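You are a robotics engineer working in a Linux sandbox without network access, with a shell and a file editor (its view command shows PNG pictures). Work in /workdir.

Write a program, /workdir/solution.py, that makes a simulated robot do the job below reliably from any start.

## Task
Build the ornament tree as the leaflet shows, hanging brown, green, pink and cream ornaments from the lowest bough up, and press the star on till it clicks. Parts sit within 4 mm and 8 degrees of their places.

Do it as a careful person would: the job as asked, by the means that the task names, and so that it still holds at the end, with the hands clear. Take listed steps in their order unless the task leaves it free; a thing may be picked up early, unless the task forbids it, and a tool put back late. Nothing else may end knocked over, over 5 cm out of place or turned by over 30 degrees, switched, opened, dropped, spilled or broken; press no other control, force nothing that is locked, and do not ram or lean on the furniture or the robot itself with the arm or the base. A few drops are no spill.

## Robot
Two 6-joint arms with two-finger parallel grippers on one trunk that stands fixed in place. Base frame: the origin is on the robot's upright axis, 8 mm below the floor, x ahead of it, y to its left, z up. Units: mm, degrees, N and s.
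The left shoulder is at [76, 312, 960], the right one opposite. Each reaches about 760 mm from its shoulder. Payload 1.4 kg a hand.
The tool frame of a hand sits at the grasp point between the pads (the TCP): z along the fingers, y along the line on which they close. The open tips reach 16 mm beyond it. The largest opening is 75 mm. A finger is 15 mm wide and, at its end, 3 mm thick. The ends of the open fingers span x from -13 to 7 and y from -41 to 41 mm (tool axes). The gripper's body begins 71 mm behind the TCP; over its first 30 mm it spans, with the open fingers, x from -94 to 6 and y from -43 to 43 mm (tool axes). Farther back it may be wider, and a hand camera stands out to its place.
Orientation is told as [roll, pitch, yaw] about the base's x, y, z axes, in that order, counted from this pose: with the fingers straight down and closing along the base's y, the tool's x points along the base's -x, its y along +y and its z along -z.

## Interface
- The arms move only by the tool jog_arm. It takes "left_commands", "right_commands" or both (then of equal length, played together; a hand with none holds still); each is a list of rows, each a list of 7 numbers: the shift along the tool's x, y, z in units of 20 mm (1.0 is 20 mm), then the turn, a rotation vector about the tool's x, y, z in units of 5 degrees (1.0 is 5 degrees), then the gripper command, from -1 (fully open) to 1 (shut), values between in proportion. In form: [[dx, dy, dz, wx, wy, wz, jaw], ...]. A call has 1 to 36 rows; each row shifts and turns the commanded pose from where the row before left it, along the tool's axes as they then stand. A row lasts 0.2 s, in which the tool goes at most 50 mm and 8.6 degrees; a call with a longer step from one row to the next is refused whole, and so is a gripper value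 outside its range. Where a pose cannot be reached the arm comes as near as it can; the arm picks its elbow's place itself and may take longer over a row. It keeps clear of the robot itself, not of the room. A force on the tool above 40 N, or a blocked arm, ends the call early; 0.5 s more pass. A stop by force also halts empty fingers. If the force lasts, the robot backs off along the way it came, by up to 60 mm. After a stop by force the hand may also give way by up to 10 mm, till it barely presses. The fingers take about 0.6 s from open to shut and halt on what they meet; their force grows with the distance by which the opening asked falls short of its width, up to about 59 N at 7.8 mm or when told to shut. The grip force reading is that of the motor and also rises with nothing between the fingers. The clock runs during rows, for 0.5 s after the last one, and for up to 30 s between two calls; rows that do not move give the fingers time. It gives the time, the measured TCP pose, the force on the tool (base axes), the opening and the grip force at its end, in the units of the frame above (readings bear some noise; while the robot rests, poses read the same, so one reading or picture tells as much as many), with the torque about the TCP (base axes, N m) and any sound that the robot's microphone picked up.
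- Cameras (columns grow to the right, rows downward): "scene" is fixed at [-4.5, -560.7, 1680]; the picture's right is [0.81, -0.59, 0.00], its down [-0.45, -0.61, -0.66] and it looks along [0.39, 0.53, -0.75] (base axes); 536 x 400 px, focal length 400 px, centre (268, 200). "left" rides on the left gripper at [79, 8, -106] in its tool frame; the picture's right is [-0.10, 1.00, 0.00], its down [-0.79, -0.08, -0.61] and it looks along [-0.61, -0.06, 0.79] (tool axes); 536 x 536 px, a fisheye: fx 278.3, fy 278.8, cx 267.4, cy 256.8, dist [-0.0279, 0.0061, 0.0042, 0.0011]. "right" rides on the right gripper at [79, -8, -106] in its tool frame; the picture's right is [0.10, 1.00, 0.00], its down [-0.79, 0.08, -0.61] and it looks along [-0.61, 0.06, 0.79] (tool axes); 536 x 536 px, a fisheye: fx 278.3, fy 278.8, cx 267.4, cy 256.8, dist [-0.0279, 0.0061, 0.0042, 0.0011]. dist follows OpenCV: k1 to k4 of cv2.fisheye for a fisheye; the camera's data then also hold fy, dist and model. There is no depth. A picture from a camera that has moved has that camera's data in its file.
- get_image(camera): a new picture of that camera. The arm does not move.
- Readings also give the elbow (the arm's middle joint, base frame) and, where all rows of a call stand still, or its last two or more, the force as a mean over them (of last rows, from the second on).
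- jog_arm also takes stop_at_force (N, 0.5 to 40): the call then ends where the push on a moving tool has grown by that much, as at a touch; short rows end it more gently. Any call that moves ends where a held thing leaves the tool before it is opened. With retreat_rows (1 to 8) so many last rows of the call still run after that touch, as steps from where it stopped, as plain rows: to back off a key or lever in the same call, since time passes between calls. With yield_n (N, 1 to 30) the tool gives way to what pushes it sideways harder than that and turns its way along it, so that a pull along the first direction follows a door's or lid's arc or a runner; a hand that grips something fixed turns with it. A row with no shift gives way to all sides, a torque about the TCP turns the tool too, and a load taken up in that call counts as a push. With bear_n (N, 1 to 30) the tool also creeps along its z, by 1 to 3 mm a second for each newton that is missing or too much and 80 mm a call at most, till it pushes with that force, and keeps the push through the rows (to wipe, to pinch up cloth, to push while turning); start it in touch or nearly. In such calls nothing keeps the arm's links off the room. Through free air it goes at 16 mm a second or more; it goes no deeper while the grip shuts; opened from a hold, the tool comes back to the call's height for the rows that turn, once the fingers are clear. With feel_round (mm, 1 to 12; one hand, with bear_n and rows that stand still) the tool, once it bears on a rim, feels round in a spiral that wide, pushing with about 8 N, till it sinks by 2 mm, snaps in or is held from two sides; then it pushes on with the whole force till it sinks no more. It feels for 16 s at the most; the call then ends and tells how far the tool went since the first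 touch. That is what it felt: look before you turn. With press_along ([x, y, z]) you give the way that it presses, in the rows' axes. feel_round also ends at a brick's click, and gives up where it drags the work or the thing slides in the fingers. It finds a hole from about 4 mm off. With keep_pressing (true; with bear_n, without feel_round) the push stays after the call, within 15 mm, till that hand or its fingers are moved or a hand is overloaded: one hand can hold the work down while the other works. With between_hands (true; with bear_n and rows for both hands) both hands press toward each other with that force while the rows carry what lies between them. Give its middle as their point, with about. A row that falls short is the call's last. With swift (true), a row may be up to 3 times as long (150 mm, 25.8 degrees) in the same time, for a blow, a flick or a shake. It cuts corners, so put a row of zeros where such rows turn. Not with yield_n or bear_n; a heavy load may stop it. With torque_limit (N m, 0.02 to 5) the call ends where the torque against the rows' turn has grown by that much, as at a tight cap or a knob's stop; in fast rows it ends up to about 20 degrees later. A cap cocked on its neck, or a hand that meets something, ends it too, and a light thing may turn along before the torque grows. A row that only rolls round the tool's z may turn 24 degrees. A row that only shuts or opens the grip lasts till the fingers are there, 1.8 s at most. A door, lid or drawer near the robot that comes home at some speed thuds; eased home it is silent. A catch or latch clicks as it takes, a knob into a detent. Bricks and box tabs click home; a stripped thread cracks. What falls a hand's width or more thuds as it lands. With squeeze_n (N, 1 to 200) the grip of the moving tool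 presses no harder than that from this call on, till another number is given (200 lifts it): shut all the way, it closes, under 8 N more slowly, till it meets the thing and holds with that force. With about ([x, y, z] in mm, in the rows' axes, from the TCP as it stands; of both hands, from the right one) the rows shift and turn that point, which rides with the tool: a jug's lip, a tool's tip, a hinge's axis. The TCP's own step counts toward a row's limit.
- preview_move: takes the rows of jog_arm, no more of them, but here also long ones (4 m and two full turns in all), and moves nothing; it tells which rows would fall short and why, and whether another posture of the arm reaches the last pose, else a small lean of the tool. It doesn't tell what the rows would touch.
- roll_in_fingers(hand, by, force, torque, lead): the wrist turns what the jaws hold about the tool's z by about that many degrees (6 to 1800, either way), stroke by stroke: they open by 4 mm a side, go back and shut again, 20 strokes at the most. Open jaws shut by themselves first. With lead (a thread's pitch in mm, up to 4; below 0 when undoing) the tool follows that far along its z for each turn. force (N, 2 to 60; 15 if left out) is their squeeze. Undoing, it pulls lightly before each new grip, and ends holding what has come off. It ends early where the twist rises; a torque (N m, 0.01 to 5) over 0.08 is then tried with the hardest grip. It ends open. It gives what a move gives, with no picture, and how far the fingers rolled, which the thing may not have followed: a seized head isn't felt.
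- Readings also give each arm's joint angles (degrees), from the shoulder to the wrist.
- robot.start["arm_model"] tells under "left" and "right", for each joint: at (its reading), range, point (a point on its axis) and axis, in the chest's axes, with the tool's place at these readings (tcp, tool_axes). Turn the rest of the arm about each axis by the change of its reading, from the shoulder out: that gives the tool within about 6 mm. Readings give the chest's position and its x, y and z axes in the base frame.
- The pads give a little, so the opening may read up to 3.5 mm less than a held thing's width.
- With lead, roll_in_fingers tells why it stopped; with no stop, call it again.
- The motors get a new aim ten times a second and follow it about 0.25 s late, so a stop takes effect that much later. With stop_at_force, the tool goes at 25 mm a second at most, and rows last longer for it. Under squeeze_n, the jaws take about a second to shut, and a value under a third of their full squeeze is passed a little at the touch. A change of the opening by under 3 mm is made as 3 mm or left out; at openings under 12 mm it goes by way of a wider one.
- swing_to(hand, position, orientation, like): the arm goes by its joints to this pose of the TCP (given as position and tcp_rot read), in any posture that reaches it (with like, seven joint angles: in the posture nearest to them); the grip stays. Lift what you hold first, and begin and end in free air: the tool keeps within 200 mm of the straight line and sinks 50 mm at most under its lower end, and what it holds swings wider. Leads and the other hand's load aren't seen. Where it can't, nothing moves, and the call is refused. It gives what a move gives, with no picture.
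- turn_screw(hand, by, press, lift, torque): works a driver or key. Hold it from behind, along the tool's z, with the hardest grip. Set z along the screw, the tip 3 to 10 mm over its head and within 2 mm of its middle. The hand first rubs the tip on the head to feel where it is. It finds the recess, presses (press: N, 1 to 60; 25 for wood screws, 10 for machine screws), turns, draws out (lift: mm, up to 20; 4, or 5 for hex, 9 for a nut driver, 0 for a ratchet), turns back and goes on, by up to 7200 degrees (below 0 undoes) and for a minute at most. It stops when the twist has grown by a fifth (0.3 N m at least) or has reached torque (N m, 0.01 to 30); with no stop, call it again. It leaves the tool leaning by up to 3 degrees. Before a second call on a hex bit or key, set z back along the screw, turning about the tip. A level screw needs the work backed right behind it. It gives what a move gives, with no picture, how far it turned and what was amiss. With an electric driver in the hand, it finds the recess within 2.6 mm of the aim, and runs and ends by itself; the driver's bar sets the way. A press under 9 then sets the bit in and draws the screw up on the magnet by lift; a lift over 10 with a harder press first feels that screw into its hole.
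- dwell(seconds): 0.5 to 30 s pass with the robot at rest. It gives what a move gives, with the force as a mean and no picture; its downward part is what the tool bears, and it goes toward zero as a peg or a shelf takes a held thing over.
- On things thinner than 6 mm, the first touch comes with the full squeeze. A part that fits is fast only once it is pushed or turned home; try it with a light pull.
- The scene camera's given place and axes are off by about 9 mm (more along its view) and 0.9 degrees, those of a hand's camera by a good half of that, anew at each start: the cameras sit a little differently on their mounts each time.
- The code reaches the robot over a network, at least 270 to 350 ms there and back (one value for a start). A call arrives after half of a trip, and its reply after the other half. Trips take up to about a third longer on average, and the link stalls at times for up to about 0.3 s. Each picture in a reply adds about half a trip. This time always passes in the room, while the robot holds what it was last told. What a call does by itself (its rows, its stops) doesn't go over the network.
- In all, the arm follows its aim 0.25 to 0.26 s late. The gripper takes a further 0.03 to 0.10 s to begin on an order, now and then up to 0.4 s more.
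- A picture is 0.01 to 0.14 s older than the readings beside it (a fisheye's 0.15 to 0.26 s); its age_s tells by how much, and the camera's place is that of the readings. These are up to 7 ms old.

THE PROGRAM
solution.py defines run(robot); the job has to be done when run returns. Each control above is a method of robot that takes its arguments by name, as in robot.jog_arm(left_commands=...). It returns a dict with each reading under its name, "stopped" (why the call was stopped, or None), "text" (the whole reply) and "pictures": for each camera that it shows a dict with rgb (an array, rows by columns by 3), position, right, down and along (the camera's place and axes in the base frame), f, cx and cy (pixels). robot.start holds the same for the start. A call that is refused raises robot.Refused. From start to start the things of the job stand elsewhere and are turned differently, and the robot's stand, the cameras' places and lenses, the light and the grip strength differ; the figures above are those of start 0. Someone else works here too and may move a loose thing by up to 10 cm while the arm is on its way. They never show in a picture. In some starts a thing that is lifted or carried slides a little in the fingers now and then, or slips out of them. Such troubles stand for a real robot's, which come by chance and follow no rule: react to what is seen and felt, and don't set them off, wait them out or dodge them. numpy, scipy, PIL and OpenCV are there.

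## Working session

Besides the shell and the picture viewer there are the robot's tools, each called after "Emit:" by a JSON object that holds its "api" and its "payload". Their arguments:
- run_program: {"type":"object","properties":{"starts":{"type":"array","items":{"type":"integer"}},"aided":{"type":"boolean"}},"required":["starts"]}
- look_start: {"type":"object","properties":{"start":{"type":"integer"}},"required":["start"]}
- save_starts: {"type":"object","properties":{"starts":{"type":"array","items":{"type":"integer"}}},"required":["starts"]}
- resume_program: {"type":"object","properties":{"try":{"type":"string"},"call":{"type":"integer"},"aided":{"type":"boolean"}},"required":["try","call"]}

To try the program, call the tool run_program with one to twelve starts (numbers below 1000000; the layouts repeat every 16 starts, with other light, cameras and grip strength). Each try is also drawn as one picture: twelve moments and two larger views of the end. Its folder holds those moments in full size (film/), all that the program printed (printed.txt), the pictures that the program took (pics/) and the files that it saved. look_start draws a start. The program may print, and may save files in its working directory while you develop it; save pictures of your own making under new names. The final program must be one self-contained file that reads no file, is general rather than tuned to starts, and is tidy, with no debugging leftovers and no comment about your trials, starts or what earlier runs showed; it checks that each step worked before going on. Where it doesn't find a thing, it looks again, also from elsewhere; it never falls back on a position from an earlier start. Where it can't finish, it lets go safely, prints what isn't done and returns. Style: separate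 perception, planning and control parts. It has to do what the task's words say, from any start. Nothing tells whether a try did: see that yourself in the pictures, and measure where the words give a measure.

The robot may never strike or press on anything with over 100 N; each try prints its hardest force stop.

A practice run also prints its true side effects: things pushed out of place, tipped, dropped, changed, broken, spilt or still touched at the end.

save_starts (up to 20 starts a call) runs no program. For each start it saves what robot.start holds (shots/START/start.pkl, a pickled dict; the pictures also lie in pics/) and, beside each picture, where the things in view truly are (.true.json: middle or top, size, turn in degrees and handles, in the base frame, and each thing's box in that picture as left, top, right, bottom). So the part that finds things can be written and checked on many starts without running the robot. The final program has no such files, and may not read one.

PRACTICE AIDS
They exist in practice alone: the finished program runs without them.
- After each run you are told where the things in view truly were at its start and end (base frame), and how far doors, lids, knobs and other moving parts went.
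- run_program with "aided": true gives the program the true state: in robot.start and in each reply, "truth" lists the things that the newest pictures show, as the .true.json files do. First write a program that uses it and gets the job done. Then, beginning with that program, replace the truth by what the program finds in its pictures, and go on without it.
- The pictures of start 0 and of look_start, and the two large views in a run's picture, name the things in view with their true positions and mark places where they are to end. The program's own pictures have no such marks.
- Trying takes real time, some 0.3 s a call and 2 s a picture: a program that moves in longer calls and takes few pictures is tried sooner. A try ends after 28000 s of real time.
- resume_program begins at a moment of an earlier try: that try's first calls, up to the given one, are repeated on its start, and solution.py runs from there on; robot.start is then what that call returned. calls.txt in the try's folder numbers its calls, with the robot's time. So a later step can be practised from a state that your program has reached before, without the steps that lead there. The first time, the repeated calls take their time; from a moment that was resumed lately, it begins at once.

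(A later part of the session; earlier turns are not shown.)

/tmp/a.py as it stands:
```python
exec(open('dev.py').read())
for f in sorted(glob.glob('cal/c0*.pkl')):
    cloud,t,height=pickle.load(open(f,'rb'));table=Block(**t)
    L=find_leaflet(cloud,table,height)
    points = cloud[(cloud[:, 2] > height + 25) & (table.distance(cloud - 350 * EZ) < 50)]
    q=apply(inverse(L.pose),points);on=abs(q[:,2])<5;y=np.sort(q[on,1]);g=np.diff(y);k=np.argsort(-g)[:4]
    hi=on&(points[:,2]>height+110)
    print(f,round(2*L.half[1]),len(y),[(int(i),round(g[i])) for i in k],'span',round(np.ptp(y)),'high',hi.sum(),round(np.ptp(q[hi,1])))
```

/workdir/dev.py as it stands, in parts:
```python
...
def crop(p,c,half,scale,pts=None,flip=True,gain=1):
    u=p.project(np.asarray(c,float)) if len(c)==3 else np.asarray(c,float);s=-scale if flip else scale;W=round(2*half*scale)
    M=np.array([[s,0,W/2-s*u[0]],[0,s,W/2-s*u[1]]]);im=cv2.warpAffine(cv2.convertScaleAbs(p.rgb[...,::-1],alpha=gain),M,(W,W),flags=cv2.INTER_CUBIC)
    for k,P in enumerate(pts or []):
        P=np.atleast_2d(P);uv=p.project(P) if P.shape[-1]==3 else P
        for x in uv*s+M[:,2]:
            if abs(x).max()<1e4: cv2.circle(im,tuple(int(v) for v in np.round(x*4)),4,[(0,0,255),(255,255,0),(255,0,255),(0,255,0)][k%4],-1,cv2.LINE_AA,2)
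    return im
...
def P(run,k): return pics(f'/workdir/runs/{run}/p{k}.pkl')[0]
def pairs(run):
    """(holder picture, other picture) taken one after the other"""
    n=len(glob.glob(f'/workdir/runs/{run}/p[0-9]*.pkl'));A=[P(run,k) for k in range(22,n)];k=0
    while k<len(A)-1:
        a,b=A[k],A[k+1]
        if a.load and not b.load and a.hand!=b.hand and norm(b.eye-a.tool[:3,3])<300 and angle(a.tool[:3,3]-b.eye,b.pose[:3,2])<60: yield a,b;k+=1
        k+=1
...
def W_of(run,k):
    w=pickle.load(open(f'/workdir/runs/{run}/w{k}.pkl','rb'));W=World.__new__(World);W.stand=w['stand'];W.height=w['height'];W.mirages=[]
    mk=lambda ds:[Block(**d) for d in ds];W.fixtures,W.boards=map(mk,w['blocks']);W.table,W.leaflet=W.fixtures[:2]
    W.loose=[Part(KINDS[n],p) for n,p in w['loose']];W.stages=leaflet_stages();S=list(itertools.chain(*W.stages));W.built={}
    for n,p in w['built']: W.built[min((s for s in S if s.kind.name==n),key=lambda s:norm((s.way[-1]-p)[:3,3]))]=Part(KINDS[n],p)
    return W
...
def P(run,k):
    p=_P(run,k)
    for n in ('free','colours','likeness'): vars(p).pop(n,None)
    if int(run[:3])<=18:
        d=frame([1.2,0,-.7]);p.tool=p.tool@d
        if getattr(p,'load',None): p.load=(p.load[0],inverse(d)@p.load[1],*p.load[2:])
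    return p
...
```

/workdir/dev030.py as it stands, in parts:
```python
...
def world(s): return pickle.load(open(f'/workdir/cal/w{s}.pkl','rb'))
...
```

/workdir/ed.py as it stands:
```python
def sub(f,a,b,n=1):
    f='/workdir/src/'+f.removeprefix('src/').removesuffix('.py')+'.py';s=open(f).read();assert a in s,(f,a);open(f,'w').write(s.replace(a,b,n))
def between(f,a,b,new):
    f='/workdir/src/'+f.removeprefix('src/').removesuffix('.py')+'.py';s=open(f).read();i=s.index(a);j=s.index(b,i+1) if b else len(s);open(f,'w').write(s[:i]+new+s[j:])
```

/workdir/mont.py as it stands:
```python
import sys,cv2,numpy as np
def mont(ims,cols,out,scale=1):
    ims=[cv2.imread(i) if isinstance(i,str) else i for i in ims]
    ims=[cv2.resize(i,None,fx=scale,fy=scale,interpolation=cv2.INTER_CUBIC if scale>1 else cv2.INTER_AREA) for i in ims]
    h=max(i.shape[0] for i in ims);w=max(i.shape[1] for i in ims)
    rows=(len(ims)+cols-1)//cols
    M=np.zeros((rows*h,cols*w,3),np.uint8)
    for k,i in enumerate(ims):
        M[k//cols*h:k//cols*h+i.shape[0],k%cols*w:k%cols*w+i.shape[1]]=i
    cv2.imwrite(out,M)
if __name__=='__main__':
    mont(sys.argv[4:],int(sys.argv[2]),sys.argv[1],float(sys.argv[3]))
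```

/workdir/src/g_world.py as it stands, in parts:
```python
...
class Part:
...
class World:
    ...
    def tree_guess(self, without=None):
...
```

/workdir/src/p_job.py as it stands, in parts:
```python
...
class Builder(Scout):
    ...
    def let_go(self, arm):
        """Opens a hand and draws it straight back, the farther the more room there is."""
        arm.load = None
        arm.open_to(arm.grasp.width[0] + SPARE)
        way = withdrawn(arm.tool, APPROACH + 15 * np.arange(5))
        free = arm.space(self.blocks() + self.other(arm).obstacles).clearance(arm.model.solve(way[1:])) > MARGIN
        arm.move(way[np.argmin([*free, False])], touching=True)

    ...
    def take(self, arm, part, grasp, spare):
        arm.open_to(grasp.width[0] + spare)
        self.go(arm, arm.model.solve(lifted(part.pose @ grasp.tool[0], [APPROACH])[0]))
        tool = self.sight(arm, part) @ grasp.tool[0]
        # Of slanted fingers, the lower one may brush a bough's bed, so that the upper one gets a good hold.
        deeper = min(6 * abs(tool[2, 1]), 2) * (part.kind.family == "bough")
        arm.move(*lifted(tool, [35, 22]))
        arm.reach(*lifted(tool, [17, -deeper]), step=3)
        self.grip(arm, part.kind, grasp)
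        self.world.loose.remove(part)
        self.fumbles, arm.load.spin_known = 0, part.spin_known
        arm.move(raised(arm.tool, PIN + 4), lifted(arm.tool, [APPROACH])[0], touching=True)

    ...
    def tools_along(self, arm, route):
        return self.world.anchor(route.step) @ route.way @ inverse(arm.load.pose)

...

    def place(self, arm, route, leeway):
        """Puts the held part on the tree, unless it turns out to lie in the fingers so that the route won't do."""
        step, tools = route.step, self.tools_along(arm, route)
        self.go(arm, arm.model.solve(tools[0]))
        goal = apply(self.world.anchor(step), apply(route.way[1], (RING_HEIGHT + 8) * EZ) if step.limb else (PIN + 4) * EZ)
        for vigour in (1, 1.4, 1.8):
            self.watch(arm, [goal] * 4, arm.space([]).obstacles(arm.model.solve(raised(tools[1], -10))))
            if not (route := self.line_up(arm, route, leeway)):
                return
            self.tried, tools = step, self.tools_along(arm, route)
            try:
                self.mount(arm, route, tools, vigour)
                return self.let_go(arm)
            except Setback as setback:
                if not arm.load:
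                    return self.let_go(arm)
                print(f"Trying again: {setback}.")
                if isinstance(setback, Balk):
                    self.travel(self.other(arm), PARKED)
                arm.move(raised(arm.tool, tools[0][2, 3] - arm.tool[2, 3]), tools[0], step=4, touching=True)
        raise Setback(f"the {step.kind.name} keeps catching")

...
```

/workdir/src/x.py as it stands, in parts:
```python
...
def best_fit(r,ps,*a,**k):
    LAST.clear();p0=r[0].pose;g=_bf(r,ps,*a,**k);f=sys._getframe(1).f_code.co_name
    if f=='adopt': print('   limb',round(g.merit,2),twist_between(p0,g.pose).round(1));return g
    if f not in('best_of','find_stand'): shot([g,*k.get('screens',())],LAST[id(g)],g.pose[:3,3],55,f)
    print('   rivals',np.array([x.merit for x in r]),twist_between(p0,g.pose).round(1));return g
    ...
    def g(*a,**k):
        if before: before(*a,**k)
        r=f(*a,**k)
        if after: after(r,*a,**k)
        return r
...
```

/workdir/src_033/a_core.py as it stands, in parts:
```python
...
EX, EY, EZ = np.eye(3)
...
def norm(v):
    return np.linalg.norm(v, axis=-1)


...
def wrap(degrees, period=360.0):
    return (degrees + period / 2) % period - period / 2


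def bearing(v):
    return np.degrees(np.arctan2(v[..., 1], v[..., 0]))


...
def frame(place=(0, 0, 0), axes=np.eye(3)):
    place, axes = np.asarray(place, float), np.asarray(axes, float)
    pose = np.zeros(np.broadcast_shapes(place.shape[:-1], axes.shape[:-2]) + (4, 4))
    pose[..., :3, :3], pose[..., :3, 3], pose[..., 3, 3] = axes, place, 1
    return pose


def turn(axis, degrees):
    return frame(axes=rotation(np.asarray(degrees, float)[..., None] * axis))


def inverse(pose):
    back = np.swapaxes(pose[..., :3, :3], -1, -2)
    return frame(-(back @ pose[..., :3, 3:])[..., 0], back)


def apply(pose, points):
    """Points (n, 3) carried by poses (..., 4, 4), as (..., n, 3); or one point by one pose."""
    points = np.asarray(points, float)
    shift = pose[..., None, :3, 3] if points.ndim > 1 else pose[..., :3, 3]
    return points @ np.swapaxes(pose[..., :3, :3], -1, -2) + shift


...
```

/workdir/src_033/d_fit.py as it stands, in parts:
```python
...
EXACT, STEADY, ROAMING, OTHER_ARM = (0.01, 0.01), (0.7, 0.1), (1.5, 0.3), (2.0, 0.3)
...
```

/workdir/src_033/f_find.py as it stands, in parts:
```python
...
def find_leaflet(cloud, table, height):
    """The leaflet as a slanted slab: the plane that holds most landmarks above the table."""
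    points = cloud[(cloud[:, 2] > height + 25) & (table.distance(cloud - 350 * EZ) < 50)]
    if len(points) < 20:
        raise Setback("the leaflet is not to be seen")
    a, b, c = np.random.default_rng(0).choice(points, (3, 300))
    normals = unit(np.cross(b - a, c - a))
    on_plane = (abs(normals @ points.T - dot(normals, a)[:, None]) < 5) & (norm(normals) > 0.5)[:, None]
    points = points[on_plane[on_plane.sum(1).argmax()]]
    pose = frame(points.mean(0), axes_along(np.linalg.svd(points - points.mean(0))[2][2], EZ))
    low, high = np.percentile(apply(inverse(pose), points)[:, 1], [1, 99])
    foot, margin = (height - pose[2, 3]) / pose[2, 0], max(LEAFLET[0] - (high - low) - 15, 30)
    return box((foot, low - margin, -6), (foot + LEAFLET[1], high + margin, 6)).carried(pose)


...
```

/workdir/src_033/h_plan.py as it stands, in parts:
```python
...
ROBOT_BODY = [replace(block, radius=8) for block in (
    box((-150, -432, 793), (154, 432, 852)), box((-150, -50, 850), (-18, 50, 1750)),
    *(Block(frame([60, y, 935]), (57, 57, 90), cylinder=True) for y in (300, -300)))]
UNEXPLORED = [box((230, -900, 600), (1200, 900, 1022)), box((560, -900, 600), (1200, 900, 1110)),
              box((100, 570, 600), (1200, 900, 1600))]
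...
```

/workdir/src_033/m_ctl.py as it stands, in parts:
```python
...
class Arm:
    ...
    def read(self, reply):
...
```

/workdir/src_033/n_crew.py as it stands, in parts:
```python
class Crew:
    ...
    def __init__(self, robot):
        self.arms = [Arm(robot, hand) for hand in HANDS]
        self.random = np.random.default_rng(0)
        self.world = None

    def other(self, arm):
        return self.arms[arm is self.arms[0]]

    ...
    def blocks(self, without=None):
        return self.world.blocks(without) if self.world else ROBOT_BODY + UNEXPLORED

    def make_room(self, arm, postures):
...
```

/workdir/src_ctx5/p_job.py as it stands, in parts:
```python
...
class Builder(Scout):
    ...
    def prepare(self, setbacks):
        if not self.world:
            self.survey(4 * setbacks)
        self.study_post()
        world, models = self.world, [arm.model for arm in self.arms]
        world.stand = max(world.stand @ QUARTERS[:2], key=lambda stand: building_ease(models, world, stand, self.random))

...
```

```bash
cd /workdir && cat > /tmp/e.py <<'EOF'
from ed import *
sub('f_find','''    low, high = np.percentile(apply(inverse(pose), points)[:, 1], [1, 99])
''','''    across = np.sort(apply(inverse(pose), points)[:, 1])
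    # Landmarks on other things may happen to lie in that plane, too.
    low, high = np.percentile(max(np.split(across, np.flatnonzero(np.diff(across) > 50) + 1), key=len), [1, 99])
''')
EOF
PYTHONPATH=. python3 /tmp/e.py; timeout 100 python3 /tmp/a.py | cut -c1-30 | paste -s; awk '/===== trunk/{f=1} /===== brown/{exit} f' runs/034_start5/log.txt | grep -v -E "rivals|trip|^shot" | sed -E "s/lead \[[^]]*\]//" | tr -s ' ' | cut -c1-140 | awk '/^ROUTE/{f=1} /^CONFIRM/{print;f=0} /^(PICK|PASS|=====)/{print} f'
```

```text
cal/c028_start48.pkl 476 234 [	cal/c028_start52.pkl 509 365 [	cal/c028_start57.pkl 446 359 [	cal/c030_start63.pkl 478 396 [	cal/c030_start67.pkl 446 278 [	cal/c032_start69.pkl 477 302 [	cal/c034_start7.pkl 448 362 [(	cal/c034_start9.pkl 449 462 [(
===== trunk 155.0 77 03:35:32
PICK -1 -3.8 0 11.0 [35.25] [-4. 2. -8.] [-0.41 -0.91 0. ] [ 0.91 -0.41 -0.04]
PASS -2.7 [30.36] [ 1. -3. 24.] [-0.98 -0.18 0. ] [-0.16 0.89 -0.44]
ROUTE left 0.0
 240 r n16 [ 218.5 -429.8 1100.9] F [ 1. -0. 1.] w 46.1 g 25.7 0.1 
 245 l n19 [ 402. 200.3 1064.9] F [2. 1. 1.] w 28.8 g 26.2 0.0 
 252 r n34 [ 327. 174.6 1103.5] F [-3. -5. -3.] w 46.1 g 24.9 0.0 
 inhand [ 0.9 -0.3 -0. 0.5 -0.4 -0.6] discord [ 2.4 -1.9 0.3]
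 limb 0.86 [-0.1 0.5 -0.2 0. 0. 0. ]
HOVER [ 0.6 0. 4.6 0.4 -0.4 0.2]
 256 l n2 [ 403. 200.6 1070.9] F [1. 1. 0.] w 28.8 g 25.3 0.0 
 inhand [ 0. -0. 0. 0.4 0.1 0.3] discord [-0.4 -0.3 -0.7]
 limb 0.86 [-0. -0.4 -0.1 0.1 0. 0. ]
HOVER [-0.9 -0.8 -4. 0.1 -0.2 0.6]
 260 l n2 [ 401.8 199.7 1066.9] F [2. 1. 1.] w 28.8 g 25.4 0.0 
 inhand [ 0. -0. 0.1 -0.4 0.1 -0.2] discord [ 0.1 -0.7 0.2]
 limb 0.88 [-0.1 0.4 0.3 0. 0. 0. ]
HOVER [ 0.3 -0.1 0.4 0.2 0. -0.3]
 262 l n2 [ 402.2 199.4 1060.1] F [1. 1. 1.] w 28.8 g 25.7 0.1 
 264 l n5 [ 401.8 199.5 1041.6] F [0. 1. 0.] w 28.8 g 25.1 0.1 
 272 l n35 [ 402.1 201. 1026.3] F [ 0. -0. 1.] w 28.8 g 25.2 0.1 
 inhand [ 0.2 0.1 -0.2 0.3 0.6 0.5] discord [ 0.1 2.3 -0.7]
 limb 0.88 [-0.1 1.1 0. -0.1 0. 0. ]
ENTRY [ -0.5 -1.1 -13.5 1.2 0.4 -0.2]
 281 r n33 [ 216.8 -430.1 1100.4] F [-0. 0. 2.] w 46.1 g 25.2 0.0 
 290 l n35 {'squeeze_n': 5, 'stop_at_force': 12} [401.5 200.4 824.4] F [-2. 0. 1.] w 29.1 g 8.2 0.2 
SEAT [-0.5 -0.6 4.1 -0. 0.3 0.1]
 292 l n1 [402.7 201.2 824.2] F [-0. -0. 1.] w 41.0 g 0.1 0.1 
 295 l n14 [377.1 289.8 871.5] F [-2. -4. -0.] w 41.0 g 0.0 0.2 
 299 l n13 [376.4 268.6 857.9] F [0. 1. 0.] w 41.0 g 0.1 0.0 
 304 l n16 [387.9 291.2 828.3] F [2. 0. 0.] w 41.0 g 0.0 0.1 
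 limb 0.79 [ 0.2 -0.2 0. 0.1 0.1 0. ]
CONFIRM True
===== longest bough 323.9 126 03:39:23
PICK 1 -9.1 3 11.0 [25.] [-8. 0. 13.] [0. 1. 0.] [ 0.54 0. -0.84]
PASS -7.2 [12.] [25. -5. -0.] [ 0. -0. 1.] [-0.58 0.81 0. ]
ROUTE right 2.8
 438 l n16 [ 219.8 429.9 1100.5] F [-0. -1. -1.] w 35.8 g 0.1 59.8 
 442 r n16 [ 400.2 174.1 1013.7] F [0. 0. 0.] w 11.2 g 0.2 59.9 
 445 l n12 [ 459.7 248.6 1068.6] F [-2. 0. -1.] w 35.8 g 0.0 60.6 
 inhand [-0.8 0.1 3.2 1.1 0.6 0.6] discord [0.5 5.6 0.8]
 limb 0.73 [ 0.1 0.3 0.1 -0. -0. -0.1]
HOVER [-2. 1.3 1.5 0.6 -1.2 -1.2]
 449 r n2 [ 398.3 176. 1015.5] F [0. 0. 0.] w 11.2 g 0.0 59.9 
 inhand [-0.3 -0. -0.3 0.2 0.2 0.1] discord [-0. -0.6 -0.1]
 limb 0.79 [-0. 0.1 -0. -0. -0. -0.1]
HOVER [-0.8 -0.4 0.1 -0.2 -0.5 -0.4]
 453 r n2 [ 397.4 175.1 1008. ] F [-0. 0. 1.] w 11.2 g 0.1 60.0 
 454 r n5 [398. 175.9 990.5] F [-0. -0. 1.] w 11.2 g 0.1 59.6 
 462 r n35 [397.7 177. 973.8] F [2. 2. 1.] w 11.2 g 0.1 60.2 
 inhand [ 0.6 -0.1 -2.1 -0.5 -0.7 -0.3] discord [-1. -2.2 -1.3]
 limb 0.78 [ 0. 0.3 0.1 -0. -0. -0.1]
ENTRY [ 0.4 -0.1 -14.1 -0.8 -0.2 -0.5]
 466 r n1 [397.7 177. 971. ] F [-0. 0. 1.] w 19.2 g 0.1 0.3 
 470 r n13 {'squeeze_n': 5, 'stop_at_force': 12} [397.7 178.4 901.6] F [-1. 1. 2.] w 19.2 g 0.0 0.3 
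SEAT [-0. 1.4 -1.7 -0.3 0.2 -0. ]
 471 r n1 [397.8 178.1 901.6] F [-1. -1. 0.] w 23.0 g 0.1 1.1 
 474 r n8 [353. 140.8 899.7] F [ 1. 1. -1.] w 23.0 g 0.1 0.1 
 480 r n26 [ 218.9 -431.4 1101.8] F [ 0. 0. -2.] w 23.0 g 0.0 0.1 
 484 l n16 [370.6 131. 924.6] F [-0. 0. 1.] w 35.8 g 0.0 0.0 
 489 l n19 [463.7 178.2 905.1] F [-1. 0. 0.] w 35.8 g 0.0 0.1 
 limb 0.65 [11.7 -1.6 0.3 0.3 2.6 0.5]
CONFIRM True
```

```bash
cd /workdir; ls runs/034_start5/film | paste -s; grep -n -E "^shot|rivals|limb|CONFIRM|=====" runs/034_start5/log.txt | sed -n 1,62p | grep -E "square_up|confirm|CONFIRM|=====" -A1 | cut -c1-170; cat > /tmp/a.py <<'EOF'
exec(open('dev.py').read())
for k in (1,2,3,4):
    W=W_of('034_start5',k);print(k,W.stand[:3,3],bearing(W.stand[:3,0]))
EOF
python3 /tmp/a.py
```

```text
00_0s.png	01_25s.png	02_61s.png	03_89s.png	04_141s.png	05_188s.png	06_253s.png	07_358s.png	08_450s.png	09_569s.png	10_748s.png	11_879s.png
47:shot 0 square_up 0.86 wood0.84 walnut0.85
48:   rivals [0.85 0.85 0.84 0.85] [-0.1 -2.3  0.7 -0.2 -0.2 -0.2]
49:===== trunk 155.0 77 03:35:32
53:shot 1 examine 0.82 walnut0.82 hole0.81
--
125:shot 10 confirm 0.80 walnut0.81 | 0.79 wood0.91 walnut0.66
126:   rivals [0.81] [-2.8  2.5 -1.8  1.2  1.1 -0.5]
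127:CONFIRM True
133:shot 11 square_up 0.81 wood0.91 walnut0.77
134:   rivals [0.83 0.83 0.82 0.83] [-3.3  3.6 -3.7 -0.4 -0.2  0.6]
135:===== longest bough 323.9 126 03:39:23
138:shot 12 examine 0.73 fir0.70 wire0.91 hole0.69
--
203:shot 19 confirm 0.74 fir0.70 wire0.93 | 0.59 wood0.62 walnut0.75
204:   rivals [0.07 0.71 0.02 0.79 0.04] [-2.4  0.   0.4 -0.4  1.4 16.3]
205:CONFIRM True
206:===== brown ball 489.0 154 03:42:19
210:shot 20 examine 0.54 brown0.67 wood0.48 wire0.39
1 [405.74 195.55 984.08] 5.303891943533207
2 [419.78 189.89 982.29] 109.23143006243683
3 [419.47 184.98 984.63] 109.89930058515941
4 [417.97 189.17 983.2 ] 110.15193484331779
```

```bash
cd /workdir && sed -n 186,205p runs/034_start5/log.txt | cut -c1-190; cat > /tmp/a.py <<'EOF'
exec(open('dev.py').read())
run='034_start5';n=len(glob.glob(f'runs/{run}/p[0-9]*.pkl'))
last=max(k for k in range(22,70) if (P(run,k).load or [''])[0]=='longest bough');print(last)
c=np.array([410,190,900.]);ims=[]
for k in (last,last+1,last+2,last+3):
    p=P(run,k);im=crop(p,[268,268],268,0.8,gain=1.2);cv2.putText(im,f'{k}{p.hand}',(3,14),0,0.5,(0,0,255));ims.append(im)
cv2.imwrite('v/a.png',np.hstack(ims))
EOF
python3 /tmp/a.py
```

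```text
  454 r n5  [398.  175.9 990.5] lead [ 0.6  1.7 -0.5 -0.1 -0.5 -0.3] F [-0. -0.  1.] w 11.2 g 0.1 59.6 
  462 r n35  [397.7 177.  973.8] lead [ 0.7  0.4 -3.8 -0.2 -0.1 -0.2] F [2. 2. 1.] w 11.2 g 0.1 60.2 
shot 18 aim_at 0.83 fir0.88 wire0.71 hole0.50 | 0.78 wood0.84 walnut0.70 | 0.56 grey0.59
   inhand [ 0.6 -0.1 -2.1 -0.5 -0.7 -0.3] discord [-1.  -2.2 -1.3]
   limb 0.78 [ 0.   0.3  0.1 -0.  -0.  -0.1]
ENTRY [  0.4  -0.1 -14.1  -0.8  -0.2  -0.5]
  466 r n1  [397.7 177.  971. ] lead [ 0.7  0.4 -1.   0.  -0.2 -0.2] F [-0.  0.  1.] w 19.2 g 0.1 0.3 
  470 r n13 {'squeeze_n': 5, 'stop_at_force': 12} [397.7 178.4 901.6] lead [ 1.1  0.6  0.2  0.3 -0.5 -0.2] F [-1.  1.  2.] w 19.2 g 0.0 0.3 
SEAT [-0.   1.4 -1.7 -0.3  0.2 -0. ]
  471 r n1  [397.8 178.1 901.6] lead [ 0.9  0.9  0.3  0.4 -0.2 -0.2] F [-1. -1.  0.] w 23.0 g 0.1 1.1 
  474 r n8  [353.  140.8 899.7] lead [-0.   0.5  0.9 -0.2 -0.3 -0.4] F [ 1.  1. -1.] w 23.0 g 0.1 0.1 
  480 r n26  [ 218.9 -431.4 1101.8] lead [-0.5  1.1  0.8 -0.3  0.2  0.3] F [ 0.  0. -2.] w 23.0 g 0.0 0.1 
   trip 3 0 top 1069.0 
  484 l n16  [370.6 131.  924.6] lead [ 1.6  1.1 -0.9  0.3 -0.3 -0.2] F [-0.  0.  1.] w 35.8 g 0.0 0.0 
   trip 3 0 top 1053.0 
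  489 l n19  [463.7 178.2 905.1] lead [ 0.   0.9 -1.3  0.1  0.5 -0.3] F [-1.  0.  0.] w 35.8 g 0.0 0.1 
   limb 0.65 [11.7 -1.6  0.3  0.3  2.6  0.5]
shot 19 confirm 0.74 fir0.70 wire0.93 | 0.59 wood0.62 walnut0.75
   rivals [0.07 0.71 0.02 0.79 0.04] [-2.4  0.   0.4 -0.4  1.4 16.3]
CONFIRM True
60
```

View /workdir/v/a.png

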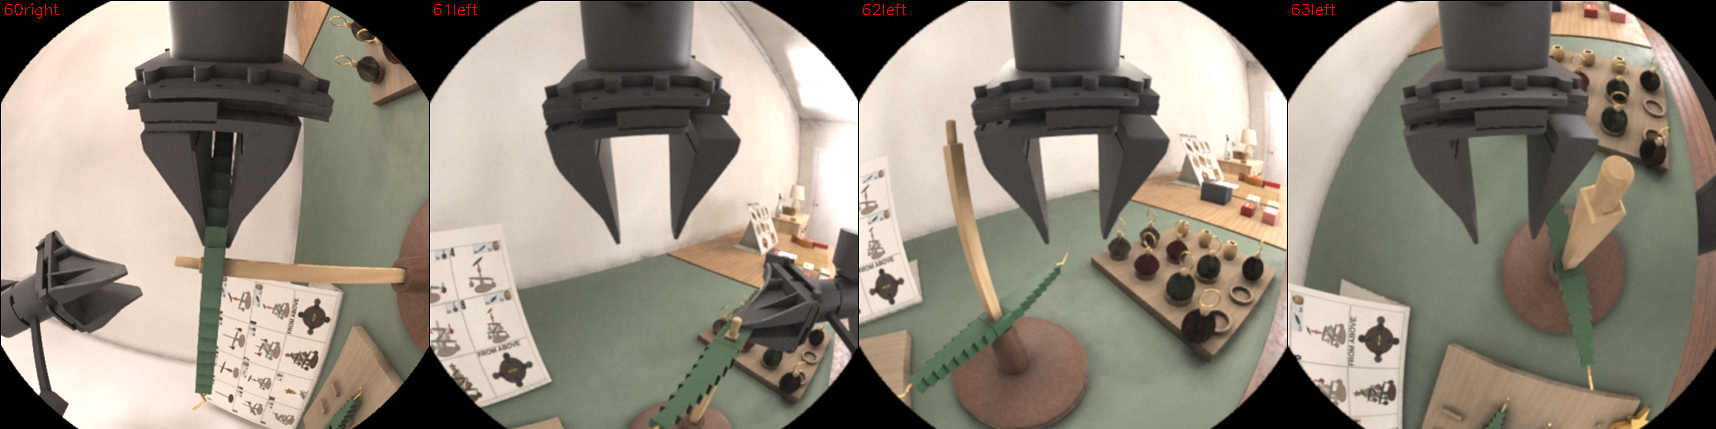

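```bash
cd /workdir && cat > /tmp/a.py <<'EOF'
exec(open('dev.py').read())
run='034_start5';W=W_of(run,2)
for k in (62,63):
    p=P(run,k);g=best_fit([replace(W.tree_guess(),pose=frame(d)@W.stand@turn(EZ,y),spread=(8,8,2,.3,.3,10)) for y in (0,-8,-16) for d in ([0,0,0],[-14,10,0])],[p],10,EXACT);print(k,g.pose[:3,3],bearing(g.pose[:3,0]),g.merit)
for d in sorted(glob.glob('runs/0[23]*/w17.pkl')):
    S=[pickle.load(open(d.replace('w17',f'w{k}'),'rb'))['stand'] for k in range(1,18)]
    y=np.array([wrap(bearing(s[:3,0])-bearing(S[0][:3,0]),90) for s in S]);p=np.array([s[:2,3]-S[0][:2,3] for s in S])
    print(d[5:-8],round(abs(y).max()),round(norm(p).max()),end=' | ')
EOF
python3 /tmp/a.py; sed -n 1,228p src/h_plan.py
```

```text
62 [418.62 189.97 982.07] 109.20090628436664 0.7678446145451805
63 [418.26 190.06 982.08] 109.358112538255 0.8648039945997239
028_start48 2 5 | 028_start49 3 12 | 028_start51 3 7 | 028_start52 6 6 | 028_start55 1 6 | 028_start56 2 5 | 028_start57 2 6 | 028_start58 9 11 | 028_start62 2 4 | 028_start92 6 13 | 030_start108 4 8 | 030_start53 3 4 | 030_start54 2 4 | 030_start59 2 8 | 030_start63 3 8 | 030_start67 2 5 | 030_start72 6 5 | 030_start77 4 7 | 030_start78 2 4 | 030_start82 3 10 | # =============================================================================
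# Planning: clearance and paths
# =============================================================================

ROBOT_BODY = [replace(block, radius=8) for block in (
    box((-150, -432, 793), (154, 432, 852)), box((-150, -50, 850), (-18, 50, 1750)),
    *(Block(frame([60, y, 935]), (57, 57, 90), cylinder=True) for y in (300, -300)))]
UNEXPLORED = [box((230, -900, 600), (1200, 900, 1022)), box((560, -900, 600), (1200, 900, 1110)),
              box((100, 570, 600), (1200, 900, 1600))]
PARKED = np.array([-35.0, -28, 100, 75, 90, -20])
SURVEY = np.array([[-20.0, -7, 91, 78, 91, 4], [-15, 13, 70, 78, 103, 61], [5, 14, 66, 78, 112, 75],
                   [0, 13, 70, 80, 90, 0], [-25, 1, 80, 78, 66, -40], [-18, 11, 72, 82, 68, -98],
                   [24, 1, 84, 80, 74, -77], [61, 21, 69, 62, 114, -91], [28, 17, 66, 74, 85, -11],
                   [24, 27, 54, 81, 78, 98], [35, 26, 55, 65, 87, 58]])
CAMERA, WRIST = np.array([[79.0, 0, -106], [-44, 0, -166]])
MARGIN, FAR = 16.0, 45.0


@cache
def hand_spheres(side, opening):
    """Spheres (x, y, z, radius) that fill the gripper and its camera, in the tool frame."""
    spheres = []
    for z, back, thickness in ((14.5, -6, 3), (7.5, -12, 3.7), (0, -19, 4.5), (-8, -26, 6.3), (-16, -34, 8.7),
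                               (-26, -43, 13), (-38, -54, 17), (-50, -70, 21), (-62, -96, 23)):
        radius, front = thickness / 2, 7.5 - z / 14
        for x in np.linspace(back + radius, front - radius, round((front - back) / max(thickness, 6.5))):
            spheres += [(x, sign * (opening / 2 + radius), z, radius) for sign in (1, -1)]
    spheres += [(x, y, -83, 18) for x in (-80, -56, -32, -6) for y in (-30, -10, 10, 30)]
    spheres += [(x, y, -80, 15) for x in (-87, -1) for y in (-37, 37)]
    spheres += [(-44, 0, z, 37) for z in (-110, -138, -166)] + [(-82, 0, -104, 21)]
    spheres += [(x, 5 * side, -124, 11) for x in (0, 15, 30, 45, 60)] + [(88, 9 * side, -120, 24)]
    return np.array(spheres, float)


LINK_SPHERES = {
    1: np.array([(0, 0, 170, 40), (0, 0, 264, 58)], float),
    2: np.array([(40, 0, 45, 55), (100, 0, 60, 40), (150, 0, 60, 40), (200, 0, 60, 40)], float),
    3: np.array([(0, 0, 0, 46), (30, 0, 45, 36), (74, 0, 52, 35), (74, 0, 78, 35)], float),
}
ARM_SPHERES = sum(map(len, LINK_SPHERES.values()))


def carried_spheres(pose, spheres):
    centres = apply(pose, spheres[:, :3])
    return np.concatenate([centres, np.broadcast_to(spheres[:, 3:], centres.shape[:-1] + (1,))], -1)


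def gaps(spheres, blocks):
    """Each sphere's distance to the nearest block, up to FAR."""
    flat = spheres.reshape(-1, 4)
    x, y, z, radius = np.ascontiguousarray(flat.T, np.float32)
    nearest = np.full(len(flat), FAR)
    for block in blocks:
        centre = np.float32(block.pose[:3, 3])
        extent = np.float32(abs(block.pose[:3, :3]) @ block.half + block.radius + FAR)
        near = np.flatnonzero((abs(z - centre[2]) - radius < extent[2]) & (abs(y - centre[1]) - radius < extent[1]))
        near = near[abs(x[near] - centre[0]) - radius[near] < extent[0]]
        if len(near):
            nearest[near] = np.minimum(nearest[near], block.distance(flat[near, :3]) - flat[near, 3])
    return nearest.reshape(spheres.shape[:-1])


@dataclass
class Space:
    """The room in which one arm moves, with its opening and spheres round its load (tool frame).

    Shunned blocks seem nearer, and the links behind the hand seem thicker by the padding.
    """

    model: ArmModel
    blocks: list
    opening: float = 75.0
    load: np.ndarray = field(default_factory=lambda: np.zeros((0, 4)))
    shunned: list = field(default_factory=list)
    padding: float = 0.0

    def spheres(self, links):
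        hand = np.vstack([hand_spheres(self.model.side, round(self.opening)), self.load])
        return np.concatenate([carried_spheres(links[k], s) for k, s in (*LINK_SPHERES.items(), (5, hand))], -2)

    def obstacles(self, joints):
        """The arm in a posture, as the other arm has to reckon with it."""
        spheres = self.spheres(self.model.links(joints))
        hand = hand_spheres(self.model.side, round(self.opening))
        spheres[:, 3] += np.r_[[10] * ARM_SPHERES, 6 * (hand[:, 2] < -70), [0] * len(self.load)]
        return [Cluster(spheres[:ARM_SPHERES]), Cluster(spheres[ARM_SPHERES:])]

    def reckoned_room(self, joints):
        """How far the arm is from where the robot, which goes by its motors' readings, keeps it off its body."""
        spheres = self.spheres(self.model.links(joints - self.model.error["offset"])) - np.r_[self.model.error["base"], 0]
        return gaps(spheres + [0, 0, 0, 7], ROBOT_BODY).min(-1)

    def clearance(self, joints):
        """Free distance round the arm for each posture; far below zero if the joints do not allow it."""
        allowed = self.model.slack(joints) > 1
        links = self.model.links(joints[allowed])
        spheres = self.spheres(links)
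        spheres[:, :ARM_SPHERES, 3] += self.padding
        hand = spheres[:, ARM_SPHERES:]
        beside = (hand[..., :3] - links[1][:, None, :3, 3]) @ links[1][:, :3, :3]
        beside[..., 2] -= np.clip(beside[..., 2], 0, 264)
        result = np.full(allowed.shape, -99.0)
        result[allowed] = np.min([gaps(spheres, self.blocks).min(-1), (norm(beside) - hand[..., 3]).min(-1) - 50,
                                  self.reckoned_room(joints[allowed])], 0)
        if self.shunned:
            result[allowed] = np.minimum(result[allowed], 0.4 * gaps(spheres, self.shunned).min(-1))
        return result

    def travel_of(self, joints):
        """How far any part of the arm goes from each posture to the next."""
        return norm(np.diff(self.spheres(self.model.links(joints))[..., :3], axis=0)).max(-1)

    def between(self, start, end):
        return np.linspace(start, end, int(self.travel_of(np.linspace(start, end, 5)).sum() / 9) + 2)


class Trip:
    """The search for a free way between two postures; near these, it may come as close to things as they do."""

    def __init__(self, space, start, goal, random):
        self.space, self.ends, self.random, self.margin = space, np.array([start, goal]), random, MARGIN
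        self.room, self.places = space.clearance(self.ends), space.model.tool(self.ends)[:, :3, 3]

    def free_part(self, a, b):
        """The postures along a straight leg as far as it is free, and whether that is all of it."""
        joints = self.space.between(a, b)
        away = norm(self.space.model.tool(joints)[:, None, :3, 3] - self.places) + abs(joints[:, None] - self.ends).max(-1)
        free = self.space.clearance(joints) >= np.minimum((self.room - 1.5 + self.margin * away / 200).min(1), self.margin)
        return joints[:np.argmin(np.r_[True, free[1:], False])], free[1:].all()

    def free(self, a, b):
        return self.free_part(a, b)[1]

    def venture(self, tree):
        """A random posture, mostly one near those of a tree."""
        random, model = self.random, self.space.model
        if random.random() < 0.3:
            return random.uniform([-70, -30, 50, 0, 50, -100], [70, 40, 130, 85, 130, 100])
        twist = np.r_[random.normal([0, 0, 60], 65), random.normal(0, 20, 3)] * random.uniform(0.1, 1.5)
        return model.solve(nudged(model.tool(tree[random.integers(len(tree))][-1]), twist))

    def corners(self):
        """Postures joined by free straight legs, found by growing random trees from both ends; the margin shrinks if need be."""
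        if self.free(*self.ends):
            return self.ends
        trees = [[[end]] for end in self.ends]
        for step in range(1800):
            own, other = trees[step % 2], trees[1 - step % 2]
            self.margin = np.interp(step, [200, 800, 1300], [MARGIN, MARGIN / 3, MARGIN / 7])
            aim = self.venture(own)
            if np.isnan(aim).any():
                continue
            branch = min(own, key=lambda way: norm(way[-1] - aim))
            reached, _ = self.free_part(branch[-1], aim)
            if len(reached) > 2:
                own.append(branch + [reached[-1]])
                facing = min(other, key=lambda way: norm(way[-1] - reached[-1]) * self.random.uniform(0.6, 1))
                if self.free(reached[-1], facing[-1]):
                    return self.shortened((own[-1] + facing[::-1])[::-1 if step % 2 else 1])
        raise Impasse("found no free way for the arm")

    def shortened(self, way):
        """A way without needless corners; that of a load is also drawn taut, which keeps it low."""
        way, kept = [q for a, b in itertools.pairwise(way) for q in np.linspace(a, b, 4)[:-1]] + way[-1:], [0]
        for k in range(len(way) - 1):
            if k == kept[-1]:
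                kept.append(next((j for j in range(len(way) - 1, k + 1, -1) if self.free(way[k], way[j])), k + 1))
        way = np.array(way)[kept]
        for share, k in itertools.product((0.5, 0.5, 0.25) if len(self.space.load) else (), range(1, len(way) - 1)):
            corner = way[k] + share * ((way[k - 1] + way[k + 1]) / 2 - way[k])
            if self.free(way[k - 1], corner) and self.free(corner, way[k + 1]):
                way[k] = corner
        return way

    def poses(self, speed=42.0):
        """One tool pose for each row of the way, closer together near obstacles and at corners."""
        rows, space = [], self.space
        for a, b in itertools.pairwise(self.corners()):
            joints = space.between(a, b)
            steps = space.travel_of(joints)
            run = np.r_[0, np.cumsum(steps)]
            pace = np.clip(np.minimum(1.2 * space.clearance(joints), 10 + np.minimum(run, 0.5 * (run[-1] - run))), 8, speed)
            clock = np.r_[0, np.cumsum(steps / pace[1:] + 1e-6)]
            share = np.interp(np.linspace(0, clock[-1], int(clock[-1]) + 2)[1:], clock, np.linspace(0, 1, len(clock)))
            rows.append(a + share[:, None] * (b - a))
        return space.model.tool(np.concatenate(rows))


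def tool_axes(heading, pitch, roll=0.0):
    """The tool pointing down, then rolled, pitched (below zero: pointing ahead) and headed."""
    return turn(EZ, heading) @ turn(EY, pitch) @ turn(EX, roll) @ turn(EY, 180)


def in_sight(points, eyes, blocks):
    """The share of the points that each eye can see past the blocks."""
    toward = eyes[:, None, None] - points[:, None]
    line = points[:, None] + toward * np.geomspace(0.04, 0.9, 22)[:, None]
    return (gaps(np.concatenate([line, np.full(line.shape[:-1] + (1,), 2.5)], -1), blocks).min(-1) > 0).mean(-1)


def viewpoint(space, start, points, screens, rate, random, distance, roaming):
    """A posture from which the camera sees the points past the screens.

    Rate judges the directions to look from; the lower the roaming, the nearer the posture is to the start.
    """
    count, model, target = 6000, space.model, points.mean(0)
    heading = bearing(target - model.base[:3, 3]) + random.normal(0, 12, count)
    pitch, roll, spin = random.uniform([-125, -85, -110], [20, 85, 110], (count, 3)).T
    inward = random.uniform(0, 20, count)
    rays = rotation(np.column_stack([random.uniform(-1, 1, count) * (18 + inward), -inward, 0 * inward])) @ EZ
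    away = distance + random.exponential(45, count)
    tools = frame(target) @ tool_axes(heading, pitch, roll) @ turn(EZ, spin) @ frame(-CAMERA - away[:, None] * rays)
    joints, eyes = model.solve(tools), apply(tools, CAMERA)
    merit = rate(unit(eyes - target)) - away / 120 - np.nan_to_num(norm(joints - start)) / roaming
    order = np.argsort(-merit)
    best = (-np.inf, None)
    for batch in np.array_split(order[(model.slack(joints[order]) > 3) & (joints[order, 1] > -50)], 16):
        if not len(batch) or merit[batch[0]] < best[0]:
            break
        batch = batch[space.clearance(joints[batch]) > MARGIN + 2]
        if len(batch):
            total = merit[batch] + 5 * (in_sight(points, eyes[batch], screens) - 1)
            best = max(best, (total.max(), batch[total.argmax()]))
    if best[1] is None:
        raise Setback("found no place to look from")
    return joints[best[1]]

Traceback (most recent call last):
  File "/tmp/a.py", line 6, in <module>
    S=[pickle.load(open(d.replace('w17',f'w{k}'),'rb'))['stand'] for k in range(1,18)]
                   ~~~~^^^^^^^^^^^^^^^^^^^^^^^^^^^^^^^
FileNotFoundError: [Errno 2] No such file or directory: 'runs/031_start72/w1.pkl'
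```

```bash
cd /workdir && cat > /tmp/e.py <<'EOF'
from ed import *
sub('n_crew','''        self.world = None
''','''        self.world = None
        # The room that a part took up when it was let go on the tree: it may have stuck there.
        self.unsettled = []
''')
sub('n_crew','''        return self.world.blocks(without) if self.world else ROBOT_BODY + UNEXPLORED
''','''        if not self.world:
            return ROBOT_BODY + UNEXPLORED
        return self.world.blocks(without) + ([] if without else self.unsettled)
''')
sub('o_scout','''            world.loose.remove(part)
        return world.confirm''','''            world.loose.remove(part)
            self.unsettled = []
        return world.confirm''')
sub('p_job','''    def place(self, arm, route, leeway):''','''    def release(self, arm, load):
        blocks = Part(load.kind, arm.tool @ load.pose).blocks
        self.let_go(arm)
        self.unsettled = blocks

    def place(self, arm, route, leeway):''')
sub('p_job','''        step, tools = route.step, self.tools_along(arm, route)
''','''        step, load, tools = route.step, arm.load, self.tools_along(arm, route)
''')
sub('p_job','''                return self.let_go(arm)
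            except Setback as setback:
                if not arm.load:
                    return self.let_go(arm)
''','''                return self.release(arm, load)
            except Setback as setback:
                if not arm.load:
                    return self.release(arm, load)
''')
EOF
PYTHONPATH=. python3 /tmp/e.py; sed -n 1,40p src/a_core.py; ./mk.sh 6600 src/[a-z]_*.py src/x.py
```

```text
"""Builds the ornament tree: trunk, crossed boughs, beads, ornaments and star.

The file has five parts: geometry and arm model, perception, planning, control
and the job itself.  Lengths are in mm, angles in degrees, poses 4x4 matrices.
"""
import copy
import itertools
import re
from dataclasses import dataclass, field, replace
from functools import cache, cached_property, partial

import cv2
import numpy as np
from scipy import linalg, ndimage, sparse
from scipy.sparse.csgraph import connected_components
from scipy.spatial import ConvexHull
from scipy.spatial.distance import cdist
from scipy.spatial.transform import Rotation

# =============================================================================
# Geometry and arm model
# =============================================================================

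HANDS = ("left", "right")
EX, EY, EZ = np.eye(3)


class Setback(Exception):
    """A step did not work out; it may be tried again."""


class Impasse(Setback):
    """No free way to a posture was found."""


class Balk(Setback):
    """The robot would not go on, lest it meet itself."""


def norm(v):
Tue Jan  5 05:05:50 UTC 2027
```

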